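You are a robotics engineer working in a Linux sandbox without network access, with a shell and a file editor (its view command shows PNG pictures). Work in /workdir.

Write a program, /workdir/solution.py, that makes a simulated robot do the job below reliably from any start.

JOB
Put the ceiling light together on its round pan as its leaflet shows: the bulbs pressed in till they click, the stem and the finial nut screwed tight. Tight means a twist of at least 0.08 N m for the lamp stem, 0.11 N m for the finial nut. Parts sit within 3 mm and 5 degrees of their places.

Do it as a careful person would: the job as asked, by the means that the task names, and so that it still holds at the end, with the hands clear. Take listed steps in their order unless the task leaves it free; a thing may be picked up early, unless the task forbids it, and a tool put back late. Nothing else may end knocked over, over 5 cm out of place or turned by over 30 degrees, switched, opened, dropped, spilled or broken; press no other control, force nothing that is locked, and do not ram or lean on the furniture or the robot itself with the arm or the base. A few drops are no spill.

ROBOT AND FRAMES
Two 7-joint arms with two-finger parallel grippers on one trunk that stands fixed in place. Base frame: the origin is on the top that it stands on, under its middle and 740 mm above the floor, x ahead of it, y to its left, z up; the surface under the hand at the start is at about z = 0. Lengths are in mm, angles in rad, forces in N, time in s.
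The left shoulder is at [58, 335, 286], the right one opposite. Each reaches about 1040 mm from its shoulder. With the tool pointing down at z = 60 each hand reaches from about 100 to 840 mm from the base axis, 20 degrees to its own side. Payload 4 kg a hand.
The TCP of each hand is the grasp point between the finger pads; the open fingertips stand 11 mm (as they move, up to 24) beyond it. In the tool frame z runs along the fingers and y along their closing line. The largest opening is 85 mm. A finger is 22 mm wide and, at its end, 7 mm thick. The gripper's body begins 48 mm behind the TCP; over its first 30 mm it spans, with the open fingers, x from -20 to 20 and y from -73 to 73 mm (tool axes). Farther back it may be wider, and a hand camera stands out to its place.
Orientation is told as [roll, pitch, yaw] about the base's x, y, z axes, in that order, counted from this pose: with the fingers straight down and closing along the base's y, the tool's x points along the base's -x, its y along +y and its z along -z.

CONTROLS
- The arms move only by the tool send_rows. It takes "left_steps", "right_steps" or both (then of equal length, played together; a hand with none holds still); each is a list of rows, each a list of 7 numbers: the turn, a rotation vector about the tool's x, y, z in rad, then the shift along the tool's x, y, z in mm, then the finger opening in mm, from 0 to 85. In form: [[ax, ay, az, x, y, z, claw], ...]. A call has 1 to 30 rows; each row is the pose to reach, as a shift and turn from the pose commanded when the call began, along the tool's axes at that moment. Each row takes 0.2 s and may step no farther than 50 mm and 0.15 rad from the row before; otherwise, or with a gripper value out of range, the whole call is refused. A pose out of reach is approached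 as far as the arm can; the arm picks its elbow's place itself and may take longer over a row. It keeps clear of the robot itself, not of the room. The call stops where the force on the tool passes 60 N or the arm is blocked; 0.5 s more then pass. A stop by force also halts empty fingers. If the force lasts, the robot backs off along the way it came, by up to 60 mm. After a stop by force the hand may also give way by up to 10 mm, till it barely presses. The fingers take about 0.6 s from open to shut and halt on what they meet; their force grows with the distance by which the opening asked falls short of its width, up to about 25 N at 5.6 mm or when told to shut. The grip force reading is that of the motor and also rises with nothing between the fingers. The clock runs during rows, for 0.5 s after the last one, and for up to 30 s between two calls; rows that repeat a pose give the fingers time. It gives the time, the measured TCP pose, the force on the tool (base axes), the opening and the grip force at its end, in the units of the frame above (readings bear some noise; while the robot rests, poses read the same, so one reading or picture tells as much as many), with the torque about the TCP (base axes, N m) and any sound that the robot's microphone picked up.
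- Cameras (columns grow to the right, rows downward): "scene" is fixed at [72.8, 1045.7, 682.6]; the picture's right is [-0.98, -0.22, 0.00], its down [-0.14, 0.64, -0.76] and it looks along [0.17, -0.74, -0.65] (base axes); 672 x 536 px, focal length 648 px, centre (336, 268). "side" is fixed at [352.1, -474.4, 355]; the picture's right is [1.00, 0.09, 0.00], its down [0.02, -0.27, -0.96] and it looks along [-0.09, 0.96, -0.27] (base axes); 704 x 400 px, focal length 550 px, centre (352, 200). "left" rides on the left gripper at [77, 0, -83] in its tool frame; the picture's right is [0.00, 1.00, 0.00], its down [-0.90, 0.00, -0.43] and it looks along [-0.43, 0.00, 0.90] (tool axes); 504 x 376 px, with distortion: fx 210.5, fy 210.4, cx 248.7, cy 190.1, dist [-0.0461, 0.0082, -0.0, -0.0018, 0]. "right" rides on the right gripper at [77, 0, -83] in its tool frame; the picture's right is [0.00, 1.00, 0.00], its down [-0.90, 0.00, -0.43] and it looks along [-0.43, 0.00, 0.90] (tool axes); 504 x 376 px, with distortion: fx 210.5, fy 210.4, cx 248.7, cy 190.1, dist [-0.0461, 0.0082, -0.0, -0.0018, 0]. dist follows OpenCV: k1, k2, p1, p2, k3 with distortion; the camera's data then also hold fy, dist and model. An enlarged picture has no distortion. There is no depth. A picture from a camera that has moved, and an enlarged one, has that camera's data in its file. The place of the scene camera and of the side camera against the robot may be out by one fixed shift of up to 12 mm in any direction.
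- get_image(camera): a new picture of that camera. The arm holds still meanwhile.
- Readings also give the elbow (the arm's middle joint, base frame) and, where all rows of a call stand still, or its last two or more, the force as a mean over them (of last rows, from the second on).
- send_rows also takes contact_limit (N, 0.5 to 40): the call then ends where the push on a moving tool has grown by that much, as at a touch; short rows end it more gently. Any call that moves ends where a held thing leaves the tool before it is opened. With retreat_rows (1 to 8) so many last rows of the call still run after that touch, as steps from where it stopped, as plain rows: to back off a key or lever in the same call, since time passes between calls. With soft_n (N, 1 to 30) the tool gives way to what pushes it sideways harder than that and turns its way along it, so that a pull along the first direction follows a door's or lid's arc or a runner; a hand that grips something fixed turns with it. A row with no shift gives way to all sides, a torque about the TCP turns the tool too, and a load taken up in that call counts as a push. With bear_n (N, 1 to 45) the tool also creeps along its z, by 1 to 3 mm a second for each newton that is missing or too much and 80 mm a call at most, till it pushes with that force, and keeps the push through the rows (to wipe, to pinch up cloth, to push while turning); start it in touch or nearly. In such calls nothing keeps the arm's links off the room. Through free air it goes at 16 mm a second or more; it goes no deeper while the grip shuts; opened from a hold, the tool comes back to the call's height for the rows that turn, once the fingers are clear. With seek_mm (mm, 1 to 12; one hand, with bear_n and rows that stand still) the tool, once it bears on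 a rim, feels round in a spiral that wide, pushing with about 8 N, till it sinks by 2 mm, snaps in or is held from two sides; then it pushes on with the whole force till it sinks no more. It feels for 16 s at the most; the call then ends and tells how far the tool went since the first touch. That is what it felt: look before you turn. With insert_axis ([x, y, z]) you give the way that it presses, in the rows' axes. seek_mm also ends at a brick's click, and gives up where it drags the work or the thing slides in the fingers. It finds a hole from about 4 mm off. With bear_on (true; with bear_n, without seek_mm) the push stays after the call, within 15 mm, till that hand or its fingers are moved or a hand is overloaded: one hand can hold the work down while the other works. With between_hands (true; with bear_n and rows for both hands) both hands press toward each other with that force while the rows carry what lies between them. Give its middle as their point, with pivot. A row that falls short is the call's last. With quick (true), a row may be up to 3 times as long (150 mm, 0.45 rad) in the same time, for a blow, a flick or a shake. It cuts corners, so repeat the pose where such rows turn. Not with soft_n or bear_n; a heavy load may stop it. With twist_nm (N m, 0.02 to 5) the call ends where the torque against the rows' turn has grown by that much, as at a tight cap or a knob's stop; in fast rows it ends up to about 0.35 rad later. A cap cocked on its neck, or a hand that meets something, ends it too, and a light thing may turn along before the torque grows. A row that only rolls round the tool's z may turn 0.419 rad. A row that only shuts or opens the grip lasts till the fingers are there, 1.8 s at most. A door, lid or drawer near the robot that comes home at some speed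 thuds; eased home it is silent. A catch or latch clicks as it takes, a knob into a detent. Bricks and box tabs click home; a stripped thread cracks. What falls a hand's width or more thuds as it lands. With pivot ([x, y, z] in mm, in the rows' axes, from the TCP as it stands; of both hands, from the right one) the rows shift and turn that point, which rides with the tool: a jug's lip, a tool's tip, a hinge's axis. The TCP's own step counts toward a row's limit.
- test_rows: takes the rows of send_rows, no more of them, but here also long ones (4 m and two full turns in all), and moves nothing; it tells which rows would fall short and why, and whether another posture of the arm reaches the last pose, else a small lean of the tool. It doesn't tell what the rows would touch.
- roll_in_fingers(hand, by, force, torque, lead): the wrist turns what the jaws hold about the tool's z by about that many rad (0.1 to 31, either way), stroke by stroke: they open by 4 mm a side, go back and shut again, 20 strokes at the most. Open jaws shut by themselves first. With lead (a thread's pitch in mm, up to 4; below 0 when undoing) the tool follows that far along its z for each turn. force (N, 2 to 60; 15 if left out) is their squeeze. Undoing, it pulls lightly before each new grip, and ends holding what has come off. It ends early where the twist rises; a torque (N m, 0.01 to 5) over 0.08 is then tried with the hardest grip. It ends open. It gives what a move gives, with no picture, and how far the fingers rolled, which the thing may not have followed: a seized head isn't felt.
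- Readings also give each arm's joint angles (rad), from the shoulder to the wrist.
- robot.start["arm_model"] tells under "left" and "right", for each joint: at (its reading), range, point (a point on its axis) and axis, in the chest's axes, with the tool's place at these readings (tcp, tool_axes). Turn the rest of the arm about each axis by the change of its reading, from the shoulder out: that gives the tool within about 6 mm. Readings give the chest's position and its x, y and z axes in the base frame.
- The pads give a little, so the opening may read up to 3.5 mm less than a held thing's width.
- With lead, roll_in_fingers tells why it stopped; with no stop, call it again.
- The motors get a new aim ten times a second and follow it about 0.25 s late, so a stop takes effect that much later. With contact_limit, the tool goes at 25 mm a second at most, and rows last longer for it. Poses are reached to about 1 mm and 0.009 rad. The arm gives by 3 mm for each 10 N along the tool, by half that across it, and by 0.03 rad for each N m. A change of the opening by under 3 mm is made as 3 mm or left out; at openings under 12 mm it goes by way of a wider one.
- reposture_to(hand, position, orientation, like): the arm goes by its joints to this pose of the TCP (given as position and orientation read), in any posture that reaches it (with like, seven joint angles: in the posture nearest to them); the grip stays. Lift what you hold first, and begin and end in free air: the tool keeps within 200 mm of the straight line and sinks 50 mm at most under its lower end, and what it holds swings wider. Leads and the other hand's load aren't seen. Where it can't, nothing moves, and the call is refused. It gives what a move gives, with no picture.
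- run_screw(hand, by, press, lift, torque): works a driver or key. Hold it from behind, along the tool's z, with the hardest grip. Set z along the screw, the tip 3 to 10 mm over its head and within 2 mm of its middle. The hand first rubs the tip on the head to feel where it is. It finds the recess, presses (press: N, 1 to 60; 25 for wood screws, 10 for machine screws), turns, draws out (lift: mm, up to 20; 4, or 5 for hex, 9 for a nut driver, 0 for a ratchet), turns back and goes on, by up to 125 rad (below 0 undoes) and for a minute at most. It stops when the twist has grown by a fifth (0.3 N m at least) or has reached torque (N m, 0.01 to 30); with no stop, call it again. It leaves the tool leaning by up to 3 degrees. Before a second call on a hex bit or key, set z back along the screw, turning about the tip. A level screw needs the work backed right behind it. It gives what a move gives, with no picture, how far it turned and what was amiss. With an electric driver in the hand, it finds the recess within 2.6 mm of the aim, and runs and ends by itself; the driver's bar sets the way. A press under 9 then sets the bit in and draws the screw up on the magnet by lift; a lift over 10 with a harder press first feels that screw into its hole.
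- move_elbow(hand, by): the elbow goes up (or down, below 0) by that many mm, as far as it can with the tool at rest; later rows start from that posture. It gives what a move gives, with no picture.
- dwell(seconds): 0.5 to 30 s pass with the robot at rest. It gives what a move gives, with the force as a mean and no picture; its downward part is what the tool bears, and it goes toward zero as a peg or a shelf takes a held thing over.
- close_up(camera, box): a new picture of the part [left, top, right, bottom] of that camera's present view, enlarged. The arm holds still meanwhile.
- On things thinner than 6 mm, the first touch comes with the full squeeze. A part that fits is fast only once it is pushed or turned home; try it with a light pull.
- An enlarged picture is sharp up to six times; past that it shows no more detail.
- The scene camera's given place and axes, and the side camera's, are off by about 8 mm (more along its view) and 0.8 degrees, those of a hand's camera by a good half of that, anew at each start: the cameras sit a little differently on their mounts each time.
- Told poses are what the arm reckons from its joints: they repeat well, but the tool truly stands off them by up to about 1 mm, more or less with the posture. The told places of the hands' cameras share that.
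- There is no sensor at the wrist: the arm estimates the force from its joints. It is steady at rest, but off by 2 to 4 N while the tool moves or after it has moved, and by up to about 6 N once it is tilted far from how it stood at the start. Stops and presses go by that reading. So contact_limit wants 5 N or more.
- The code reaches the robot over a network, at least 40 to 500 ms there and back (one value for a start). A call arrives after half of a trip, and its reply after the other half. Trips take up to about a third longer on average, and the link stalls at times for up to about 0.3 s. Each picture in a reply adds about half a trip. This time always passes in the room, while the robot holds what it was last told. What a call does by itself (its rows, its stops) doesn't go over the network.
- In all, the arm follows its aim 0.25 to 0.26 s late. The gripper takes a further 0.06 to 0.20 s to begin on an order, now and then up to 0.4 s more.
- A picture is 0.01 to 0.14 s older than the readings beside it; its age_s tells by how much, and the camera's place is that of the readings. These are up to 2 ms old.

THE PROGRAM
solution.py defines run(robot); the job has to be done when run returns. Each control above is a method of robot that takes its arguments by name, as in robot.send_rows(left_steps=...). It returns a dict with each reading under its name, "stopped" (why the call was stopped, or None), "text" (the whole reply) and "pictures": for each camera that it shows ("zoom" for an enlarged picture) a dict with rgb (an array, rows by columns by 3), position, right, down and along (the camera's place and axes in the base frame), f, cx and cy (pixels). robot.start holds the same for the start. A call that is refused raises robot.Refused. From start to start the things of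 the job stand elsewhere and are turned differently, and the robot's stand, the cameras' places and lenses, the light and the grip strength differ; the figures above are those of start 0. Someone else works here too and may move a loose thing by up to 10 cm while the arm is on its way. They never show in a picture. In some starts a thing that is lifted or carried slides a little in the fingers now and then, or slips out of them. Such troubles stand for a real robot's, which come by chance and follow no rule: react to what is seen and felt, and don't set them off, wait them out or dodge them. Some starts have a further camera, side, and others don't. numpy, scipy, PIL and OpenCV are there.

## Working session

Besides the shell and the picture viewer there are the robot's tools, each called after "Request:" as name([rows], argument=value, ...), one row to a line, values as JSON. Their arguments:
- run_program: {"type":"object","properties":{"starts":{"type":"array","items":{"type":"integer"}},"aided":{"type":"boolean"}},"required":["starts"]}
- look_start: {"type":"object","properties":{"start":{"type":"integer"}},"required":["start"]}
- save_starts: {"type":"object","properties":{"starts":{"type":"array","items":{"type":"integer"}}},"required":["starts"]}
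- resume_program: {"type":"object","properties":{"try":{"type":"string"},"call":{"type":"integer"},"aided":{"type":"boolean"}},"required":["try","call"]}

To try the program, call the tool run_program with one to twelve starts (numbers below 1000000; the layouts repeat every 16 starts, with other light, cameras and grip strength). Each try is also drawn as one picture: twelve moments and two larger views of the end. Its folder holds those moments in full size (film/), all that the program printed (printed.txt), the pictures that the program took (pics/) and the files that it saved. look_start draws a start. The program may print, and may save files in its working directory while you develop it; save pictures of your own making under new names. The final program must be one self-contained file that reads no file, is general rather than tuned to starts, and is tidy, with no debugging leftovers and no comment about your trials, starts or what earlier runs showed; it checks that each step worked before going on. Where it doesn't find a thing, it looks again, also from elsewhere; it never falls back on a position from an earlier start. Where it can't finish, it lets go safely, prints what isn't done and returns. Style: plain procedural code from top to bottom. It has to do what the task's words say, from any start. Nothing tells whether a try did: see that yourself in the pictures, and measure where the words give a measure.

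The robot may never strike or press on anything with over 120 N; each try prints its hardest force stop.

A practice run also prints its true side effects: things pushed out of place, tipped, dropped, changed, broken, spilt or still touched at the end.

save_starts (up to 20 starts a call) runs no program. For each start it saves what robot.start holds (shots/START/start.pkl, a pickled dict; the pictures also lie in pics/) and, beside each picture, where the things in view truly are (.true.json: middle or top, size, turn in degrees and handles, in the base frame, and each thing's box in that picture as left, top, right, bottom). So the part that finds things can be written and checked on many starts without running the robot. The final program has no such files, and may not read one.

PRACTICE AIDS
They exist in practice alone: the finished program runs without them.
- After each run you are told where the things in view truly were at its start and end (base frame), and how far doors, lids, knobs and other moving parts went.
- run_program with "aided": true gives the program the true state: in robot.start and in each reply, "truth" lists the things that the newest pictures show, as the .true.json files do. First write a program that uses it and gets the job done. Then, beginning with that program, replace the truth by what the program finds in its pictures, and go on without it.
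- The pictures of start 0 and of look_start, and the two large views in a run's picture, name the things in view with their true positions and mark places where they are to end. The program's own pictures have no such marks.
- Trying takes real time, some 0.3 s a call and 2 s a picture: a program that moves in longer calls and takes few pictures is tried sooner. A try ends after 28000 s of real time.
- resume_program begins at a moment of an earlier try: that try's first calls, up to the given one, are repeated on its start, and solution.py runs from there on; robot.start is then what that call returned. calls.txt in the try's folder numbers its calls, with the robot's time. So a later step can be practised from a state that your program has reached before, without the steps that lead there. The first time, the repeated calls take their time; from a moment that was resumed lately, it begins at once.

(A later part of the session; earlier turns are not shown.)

View /workdir/view/a.png

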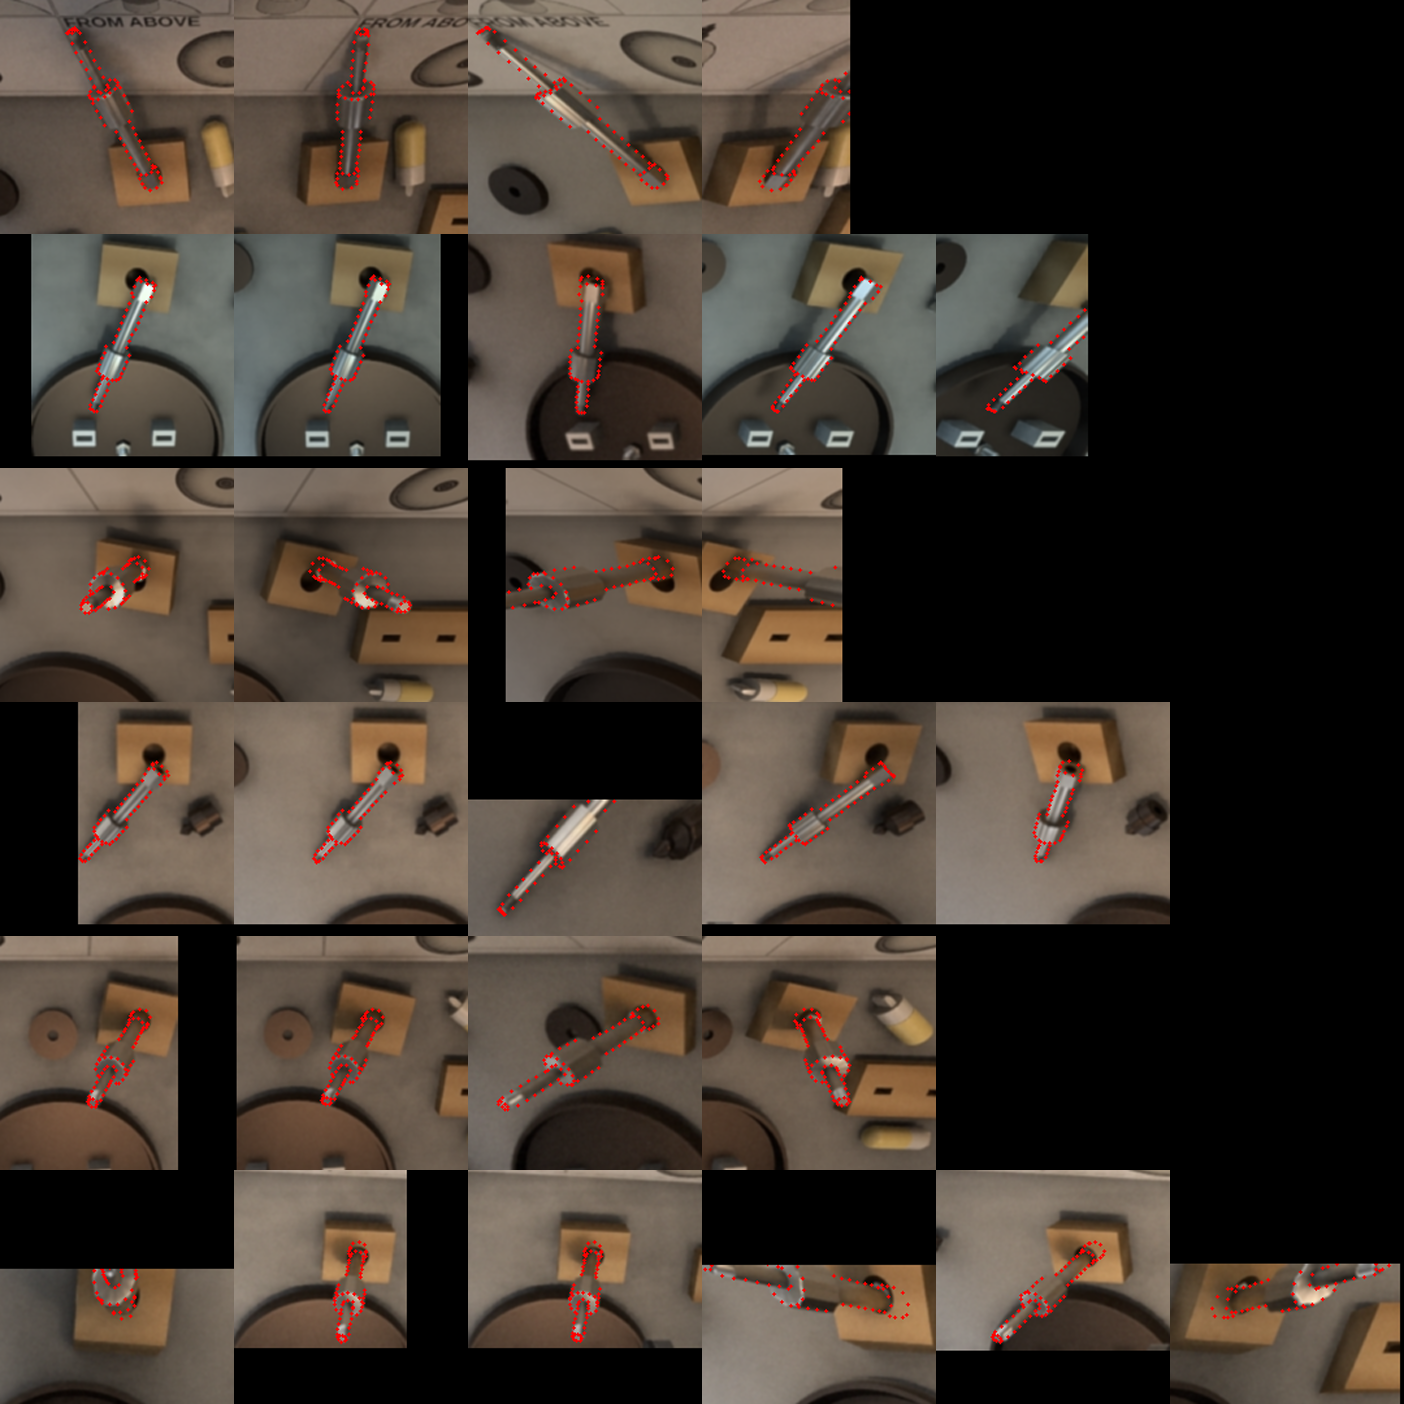

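```bash
cd /workdir && wc -l src/* && cat build.py
```

```text
   37 src/a_head.py
  223 src/b_motion.py
  159 src/c_vision.py
   36 src/d_calib.py
  169 src/e_parts.py
  146 src/f_survey.py
  103 src/g_world.py
  146 src/h_plan.py
  395 src/i_steps.py
   90 src/j_run.py
 1504 total
import sys, glob
parts = sorted(glob.glob('/workdir/src/*.py')) + ['/workdir/' + a for a in sys.argv[1:]]
open('/workdir/solution.py', 'w').write(''.join(open(p).read() for p in parts))
import py_compile; py_compile.compile('/workdir/solution.py', cfile='/tmp/x.pyc', doraise=True)
```

```bash
cd /workdir && cat src/a_head.py src/b_motion.py src/c_vision.py
```

```text
"""Puts the ceiling light together: reflector, three bulbs, stem, dome shade, trim ring, finial nut."""
from contextlib import suppress

import cv2
import numpy as np
from scipy.optimize import least_squares
from scipy.spatial import cKDTree
from scipy.spatial.transform import Rotation

HANDS = ("left", "right")
OTHER = {"left": "right", "right": "left"}
SIDE = {"left": 1.0, "right": -1.0}
EX, EY, EZ = np.eye(3)
DOWN = np.diag([-1.0, 1.0, -1.0])
WRIST = 309.5       # from the wrist to the TCP
SPAN = (246, 727)   # from the shoulder to the wrist
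PLAY = 7            # by how much the fingers are opened wider than a part
TIME_LIMIT = 6000   # seconds after which no new step is begun
CAMERA = np.array([[0, -0.9027, -0.4303, 77], [1, 0, 0, 0], [0, -0.4303, 0.9027, -83], [0, 0, 0, 1]])

NOW = {}      # the newest readings
HEARD = []    # the sounds of each call
AIM = {}      # hand -> pose last commanded
CLAW = {}     # hand -> opening last commanded
MOUNT = {}    # hand -> its camera's measured pose in the tool frame
LENS = {}     # hand -> its camera's picture size, centre and focal length
LOAD = {}     # hand -> the part that it holds: kind, pose in the tool frame, width between the pads
LOOSE = []    # the parts that lie about, each with its kind and pose
FITTED = []   # the kinds of the parts that are on the pan, each with its pose in the pan's frame
MISSED = []   # the tool poses at which a part could not be taken or fitted
LEVEL = {}    # hand -> the pan's height as its camera sees it
ROOM = {}     # the pan's pose and whether it is lost, and the heights of all that is no part of the lamp


class Trouble(Exception):
    """A step went wrong."""


# ---------------------------------------------------------------- geometry

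def vec(*values):
    return np.array(values, float)


def norm(v):
    return np.linalg.norm(v, axis=-1)


def dot(a, b):
    return (a * b).sum(-1)


def unit(v):
    return v / np.maximum(norm(v), 1e-9)[..., None]


def wrap(angle, period=2 * np.pi):
    return (angle + period / 2) % period - period / 2


def heading(v):
    return np.arctan2(v[..., 1], v[..., 0])


def level(angle):
    return vec(np.cos(angle), np.sin(angle), 0)


def turn(rotvec):
    return Rotation.from_rotvec(rotvec).as_matrix()


def rotvec(matrix):
    return Rotation.from_matrix(matrix).as_rotvec()


def swing(a, b):
    """The shortest rotation vector that takes direction a to direction b."""
    axis = np.cross(a, b)
    return unit(axis) * np.arctan2(norm(axis), dot(a, b))[..., None]


def frame(origin, axes=np.eye(3)):
    pose = np.eye(4)
    pose[:3, :3], pose[:3, 3] = axes, origin
    return pose


def apply(pose, points):
    return points @ pose[:3, :3].T + pose[:3, 3]


def inverse(pose):
    return np.linalg.inv(pose)


def shifted(pose, shift):
    return frame(shift) @ pose


def backed(pose, distance):
    return shifted(pose, -distance * pose[:3, 2])


def at_height(pose, z):
    return shifted(pose, EZ * (z - pose[2, 3]))


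def pointing_down(position, side, lean=0.0):
    """Tool pose with the camera on the given side (a heading); lean tips the wrist toward that side."""
    return frame(position, turn(EZ * (side + np.pi)) @ DOWN @ turn(-EY * lean))


# ---------------------------------------------------------------- moving the arms

def shoulder(hand):
    return vec(60, 330 * SIDE[hand], 286)


def told(hand):
    axes = Rotation.from_euler("xyz", NOW[hand + "_orientation"]).as_matrix() @ DOWN
    return frame(NOW[hand + "_position"], axes)


def opening(hand):
    return NOW[hand + "_width"]


def force(hand):
    return vec(*NOW[hand + "_ft_force"])


def take_readings(reply):
    NOW.clear()
    NOW.update(reply)
    HEARD.append(str(reply.get("heard")))
    return reply


def wrist_of(hand, pose):
    return pose[..., :3, 3] - WRIST * pose[..., :3, 2] - shoulder(hand)


def lean_and_twist(hand, pose):
    """The tool's lean from plumb, and its turn from where the camera faces away from the shoulder."""
    lean = swing(-EZ, pose[..., :3, 2])
    side = heading(dot(turn(-lean), pose[..., None, :3, 0]))
    return lean, wrap(side - heading(pose[..., :3, 3] - shoulder(hand)))


def ease(hand, poses):
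    """How far the arm is from its limits and from the parked other arm at each pose: 1 is ample, under 0 is out of reach."""
    wrist, (x, y, z) = wrist_of(hand, poses), poses[:, :3, :3].transpose(2, 0, 1)
    span, sideways = norm(wrist)[:, None], unit(np.cross(EZ, wrist))
    rise = np.arccos(np.clip((421 ** 2 + span ** 2 - 314 ** 2) / (2 * 421 * span), -1, 1))
    forearm = unit(wrist - 421 * (np.cos(rise) * unit(wrist) + np.sin(rise) * np.cross(unit(wrist), sideways)))
    hinge = np.cross(forearm, z)
    swivel = np.arccos(np.clip(dot(unit(hinge), sideways), -1, 1))
    bend = np.arctan2(norm(hinge), dot(forearm, z))
    roll, twist = np.arctan2(dot(hinge, x), -dot(hinge, y)), lean_and_twist(hand, poses)[1]
    flat, other = wrist[:, :2], vec(88, -378 * SIDE[hand]) - shoulder(hand)[:2]
    gap = norm(flat * np.clip(flat @ other / dot(flat, flat), 0, 1)[:, None] - other)
    return np.min([(span[:, 0] - SPAN[0]) / 30, (SPAN[1] - span[:, 0]) / 30, (gap - 115) / 30,
                   (2.0 - swivel) / 0.6, (bend - 0.15) / 0.3, (1.95 - bend) / 0.3,
                   (2.9 - np.max(np.abs([roll, twist, roll - twist]), 0)) / 0.6], 0).clip(-1, 1)


def within_reach(hand, pose):
    """The pose, drawn in or pushed out at its height till the arm can take it."""
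    wrist = wrist_of(hand, pose)
    flat, (least, most) = wrist * vec(1, 1, 0), np.sqrt(np.maximum(np.square(SPAN) - wrist[2] ** 2, 0))
    return shifted(pose, unit(flat) * (np.clip(norm(flat), least, most) - norm(flat)))


def straight(a, b, step=45.0):
    """Poses from a to b, one row apart."""
    shift, spin = b[:3, 3] - a[:3, 3], rotvec(b[:3, :3] @ a[:3, :3].T)
    count = int(max(1, np.ceil(norm(shift) / step), np.ceil(norm(spin) / 0.14)))
    return [frame(a[:3, 3] + shift * k / count, turn(spin * k / count) @ a[:3, :3]) for k in range(1, count + 1)]


def across(hand, a, b):
    """Poses from a to b that keep off the robot's columns and turn the way the wrist can."""
    (lean_a, twist_a), (lean_b, twist_b) = lean_and_twist(hand, a), lean_and_twist(hand, b)
    count = int(2 + max(norm(b[:3, 3] - a[:3, 3]) / 40, (abs(twist_b - twist_a) + norm(lean_b - lean_a)) / 0.13))
    poses = []
    for s in np.arange(1, count + 1) / count:
        position = a[:3, 3] + s * (b[:3, 3] - a[:3, 3])
        for column in (shoulder(hand)[:2], np.zeros(2)):
            ends = [min(260, norm(end[:2, 3] - column)) for end in (a, b)]
            room = min(260, ends[0] + 400 * s, ends[1] + 400 * (1 - s))
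            position[:2] = column + unit(position[:2] - column) * max(room, norm(position[:2] - column))
        side = heading(position - shoulder(hand)) + twist_a + s * (twist_b - twist_a)
        poses.append(frame(position, turn(lean_a + s * (lean_b - lean_a)) @ pointing_down(position, side)[:3, :3]))
    return poses


def rows_for(hand, poses):
    steps = [inverse(AIM[hand]) @ pose for pose in poses]
    return [[*map(float, rotvec(step[:3, :3])), *map(float, step[:3, 3]), float(CLAW[hand])] for step in steps]


def play(robot, hand, poses, **options):
    """Runs the hand through the poses; returns why it stopped early, or None."""
    fine = [AIM[hand]]
    for pose in poses:
        fine += straight(fine[-1], pose, 49.0)
    for first in range(1, len(fine), 30):
        part = fine[first:first + 30]
        reply = take_readings(robot.send_rows(**{hand + "_steps": rows_for(hand, part)}, **options))
        short = next((key for key in reply if "out of reach" in key), None)
        off = inverse(part[-1]) @ told(hand)
        reached = not reply["stopped"] and norm(off[:3, 3]) < 3 and norm(rotvec(off[:3, :3])) < 0.02
        AIM[hand] = part[-1] if reached else told(hand)
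        if hand in LOAD and opening(hand) < LOAD[hand]["width"] - 7:
            raise Trouble(f"the {LOAD.pop(hand)['kind']} slipped out of the {hand} hand")
        if reply["stopped"] or short:
            return reply["stopped"] or reply[short]
    return None


def move(robot, hand, *poses):
    """A move through free air."""
    stopped = play(robot, hand, poses)
    if stopped:
        raise Trouble(f"the {hand} arm stopped on its way: {stopped}")


def way_to(hand, goal):
    """Poses on the straight way to the goal, each within the arm's reach."""
    return [within_reach(hand, pose) for pose in straight(AIM[hand], goal)]


def feel(robot, hand, goal, limit=6):
    """Goes slowly to the goal or to a touch; returns how far short it is."""
    play(robot, hand, straight(AIM[hand], goal, 3.0), contact_limit=limit)
    return norm(AIM[hand][:3, 3] - goal[:3, 3])


def set_claw(robot, hand, width):
    """Opens or shuts the fingers; a change too small for the gripper is made by way of another opening."""
    if 0.3 < abs(width - CLAW[hand]) < 3.5:
        set_claw(robot, hand, width + PLAY if width < 75 else width - PLAY)
    CLAW[hand] = width
    play(robot, hand, [AIM[hand]] * 2)
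    return opening(hand)


def unwind(robot, hand, z):
    """If the upper arm has wound itself far round, rises well above z and turns it back to the middle of its range."""
    if abs(NOW[hand + "_joint angles"][2]) < 0.8:
        return
    play(robot, hand, way_to(hand, at_height(AIM[hand], max(z + 50, 300))))
    pose, joints = AIM[hand], NOW[hand + "_joint angles"]
    like = [-SIDE[hand] * heading(pose[:3, 3] - shoulder(hand)), 0.2, 0, joints[3], 0, joints[5],
            -SIDE[hand] * lean_and_twist(hand, pose)[1]]
    angles = Rotation.from_matrix(pose[:3, :3] @ DOWN).as_euler("xyz")
    with suppress(robot.Refused):
        take_readings(robot.reposture_to(hand=hand, position=pose[:3, 3].tolist(), orientation=angles.tolist(),
                                         like=[float(angle) for angle in like]))

# ---------------------------------------------------------------- pictures

def project(view, points):
    seen = apply(inverse(view["camera"]), points)
    return view["centre"] + view["f"] * seen[..., :2] / np.maximum(seen[..., 2:], 1.0)


def sample(image, pixels):
    """The image's values at the pixels, 0 outside it."""
    flat = np.clip(pixels, -9, 9999).reshape(-1, 2).astype(np.float32)
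    grid = np.resize(flat, (len(flat) // 1024 + 1, 1024, 2))
    values = cv2.remap(image, grid, None, cv2.INTER_LINEAR).reshape(-1, *image.shape[2:])
    return values[:len(flat)].reshape(pixels.shape[:-1] + image.shape[2:])


def inside(view, pixels, border=2):
    return ((pixels > border) & (pixels < vec(*view["colour"].shape[1::-1]) - 1 - border)).all(-1)


def as_view(picture, hand):
    """A picture with its true camera pose, and the tool's pose as it was taken."""
    left, _, right = np.linalg.svd(np.array([picture["right"], picture["down"], picture["along"]]).T)
    tool = frame(picture["position"], left @ right) @ inverse(CAMERA)
    colour = cv2.GaussianBlur(picture["rgb"].astype(np.float32), (0, 0), 0.8)
    return {"hand": hand, "tool": tool, "camera": tool @ MOUNT.get(hand, CAMERA), "colour": colour,
            "f": picture["f"], "centre": vec(picture["cx"], picture["cy"]) - 0.5}


def picture_of(robot, hand, box):
    """An enlarged picture; it tells the tool's pose more exactly than the readings do."""
    view = as_view(robot.close_up(camera=hand, box=[float(edge) for edge in box])["pictures"]["zoom"], hand)
    AIM[hand] = view["tool"]
    return view


def look(robot, hand, point, span):
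    """An enlarged picture that shows about span mm around the point."""
    seen = apply(inverse(told(hand) @ MOUNT[hand]), point)
    flat, size, f = seen[:2] / max(seen[2], 1), LENS[hand]["size"], LENS[hand]["f"]
    half = size / 2 * np.clip(f * span / max(seen[2], 1) / size[1], 1 / 6, 1)
    middle = np.clip(LENS[hand]["centre"] + f * flat * (1 - 0.04 * min(flat @ flat, 2)), half, size - half)
    return picture_of(robot, hand, [*(middle - half), *(middle + half)])


# ---------------------------------------------------------------- fitting outlines to pictures
# An outline is an array of rows: a point on an edge, and the edge's direction there.

def line(a, b, count=6):
    s = (np.arange(count)[:, None] + 0.5) / count
    a, b = vec(*a), vec(*b)
    return np.hstack([a + s * (b - a), np.tile(unit(b - a), (count, 1))])


def circle(radius, z, count=36):
    a = np.arange(count) * 2 * np.pi / count
    zero = np.zeros(count)
    return np.column_stack([radius * np.cos(a), radius * np.sin(a), zero + z, -np.sin(a), np.cos(a), zero])


def rectangle(centre, length, width, count=5):
    corners = vec(*centre) + np.array([[1, 1, 0], [-1, 1, 0], [-1, -1, 0], [1, -1, 0]]) * vec(length, width, 0) / 2
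    sides = zip(corners, np.roll(corners, -1, 0))
    return np.vstack([line(0.92 * a + 0.08 * b, 0.08 * a + 0.92 * b, count) for a, b in sides])


def placed(pose, outline):
    return np.hstack([apply(pose, outline[:, :3]), outline[:, 3:] @ pose[:3, :3].T])


def traced(view, outline):
    """The outline's pixels and the directions across it."""
    pixels = project(view, outline[..., :3])
    along = unit(project(view, outline[..., :3] + 0.1 * outline[..., 3:]) - pixels)
    return pixels, along[..., ::-1] * vec(-1, 1)


def edge_directions(colour):
    """Per pixel, the edge's direction as a doubled angle; sharp edges count alike whatever their contrast."""
    gx, gy = (cv2.Sobel(np.sqrt(colour + 4), cv2.CV_32F, *order) / 4 for order in ((1, 0), (0, 1)))
    xx, yy, xy = (cv2.transform(product, np.full((1, 3), 1 / 3)) for product in (gx * gx, gy * gy, gx * gy))
    return np.dstack([xx - yy, 2 * xy]) / (xx + yy + 0.04)[..., None]


def edge_score(view, edges, outlines):
    """For each outline, the number of its points that agree with the picture's edges."""
    pixels, normal = traced(view, outlines)
    field = sample(edges, pixels)
    agreement = field[..., 0] * (normal[..., 0] ** 2 - normal[..., 1] ** 2) + field[..., 1] * 2 * normal.prod(-1)
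    return np.minimum(agreement, 1.0).sum(-1)


def steps(limit, step):
    return np.arange(-limit, limit + step / 2, step)


def grid(*axes):
    return np.stack(np.meshgrid(*axes, indexing="ij"), -1).reshape(-1, len(axes))


def seen_outline(outline_of, pose, view):
    return placed(pose, outline_of(apply(inverse(pose), view["camera"][:3, 3])))


def search_part(views, outline_of, poses, shifts, blur=2.0):
    """The best of the poses at the best of the shifts (on the base's axes), and its score."""
    parts = np.array_split(np.hstack([shifts, 0 * shifts])[:, None], len(shifts) // 1500 + 1)
    scores, visible = np.zeros((len(poses), len(shifts))), np.zeros((len(poses), 1))
    for view in views:
        edges = cv2.GaussianBlur(edge_directions(view["colour"]), (0, 0), blur) * max(1.0, 0.6 * blur)
        for k, pose in enumerate(poses):
            outline = seen_outline(outline_of, pose, view)
            outline = outline[inside(view, project(view, outline[:, :3]))]
            scores[k] += np.concatenate([edge_score(view, edges, outline + part) for part in parts])
            visible[k] += len(outline)
    scores /= np.maximum(visible, 30)
    which, where = np.unravel_index(scores.argmax(), scores.shape)
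    return shifted(poses[which], shifts[where]), scores.max()


def nearest_edges(view, outline, reach):
    """For each point of the outline, the clearest edge within reach (pixels) across it."""
    pixels, normal = traced(view, outline)
    offsets = steps(reach + 1, 0.5)
    across_edge = pixels[:, None] + offsets[:, None] * normal[:, None]
    along = (normal[:, ::-1] * vec(-1, 1))[:, None]
    profile = sum(sample(view["colour"], across_edge + k * along) for k in (-2, -1, 0, 1, 2)) / 5
    slope = norm(profile[:, 2:] - profile[:, :-2]) / np.sqrt(3)
    low, mid, high = slope[:, :-2], slope[:, 1:-1], slope[:, 2:]
    peaks = np.sqrt(mid) * (mid >= low) * (mid >= high) * np.exp(-0.5 * (offsets[2:-2] / reach) ** 2)
    at = np.arange(len(pixels)), peaks.argmax(1)
    offset = offsets[2:-2][at[1]] + 0.25 * (low[at] - high[at]) / np.minimum(low[at] - 2 * mid[at] + high[at], -1e-6)
    found = (peaks[at] > 0.9) & inside(view, across_edge[:, 0]) & inside(view, across_edge[:, -1])
    return pixels + offset[:, None] * normal, normal, found * np.minimum(1.0, mid[at] / 4)


def fit_part(views, outline_of, pose, about, shift, spin, reaches=(8, 5, 3, 2)):
    """The pose near the given one that lays the outline on the pictures' edges, and the share that then lies on one.
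    Shift and spin tell how far it is likely to be off, on the axes of the frame `about`."""
    spread, best = np.maximum(vec(*shift, *spin), 1e-5), np.zeros(6)

    def motion(x):
        return about @ frame(x[:3], turn(x[3:])) @ inverse(about)

    for reach in reaches:
        outlines = [seen_outline(outline_of, motion(best) @ pose, view) for view in views]
        edges = [nearest_edges(view, outline, reach) for view, outline in zip(views, outlines)]
        weight, undo = np.concatenate([edge[2] for edge in edges]), inverse(motion(best))

        def gaps(x):
            step = motion(x) @ undo
            return np.concatenate([((project(view, apply(step, outline[:, :3])) - pixels) * normal).sum(1)
                                   for view, outline, (pixels, normal, _) in zip(views, outlines, edges)])

        best = least_squares(lambda x: np.append(gaps(x) * weight, x / spread), best,
                             loss="cauchy", f_scale=reach / 4, x_scale=spread, max_nfev=12).x
    return motion(best) @ pose, np.mean((abs(gaps(best)) < 1.0) & (weight > 0.2))
```

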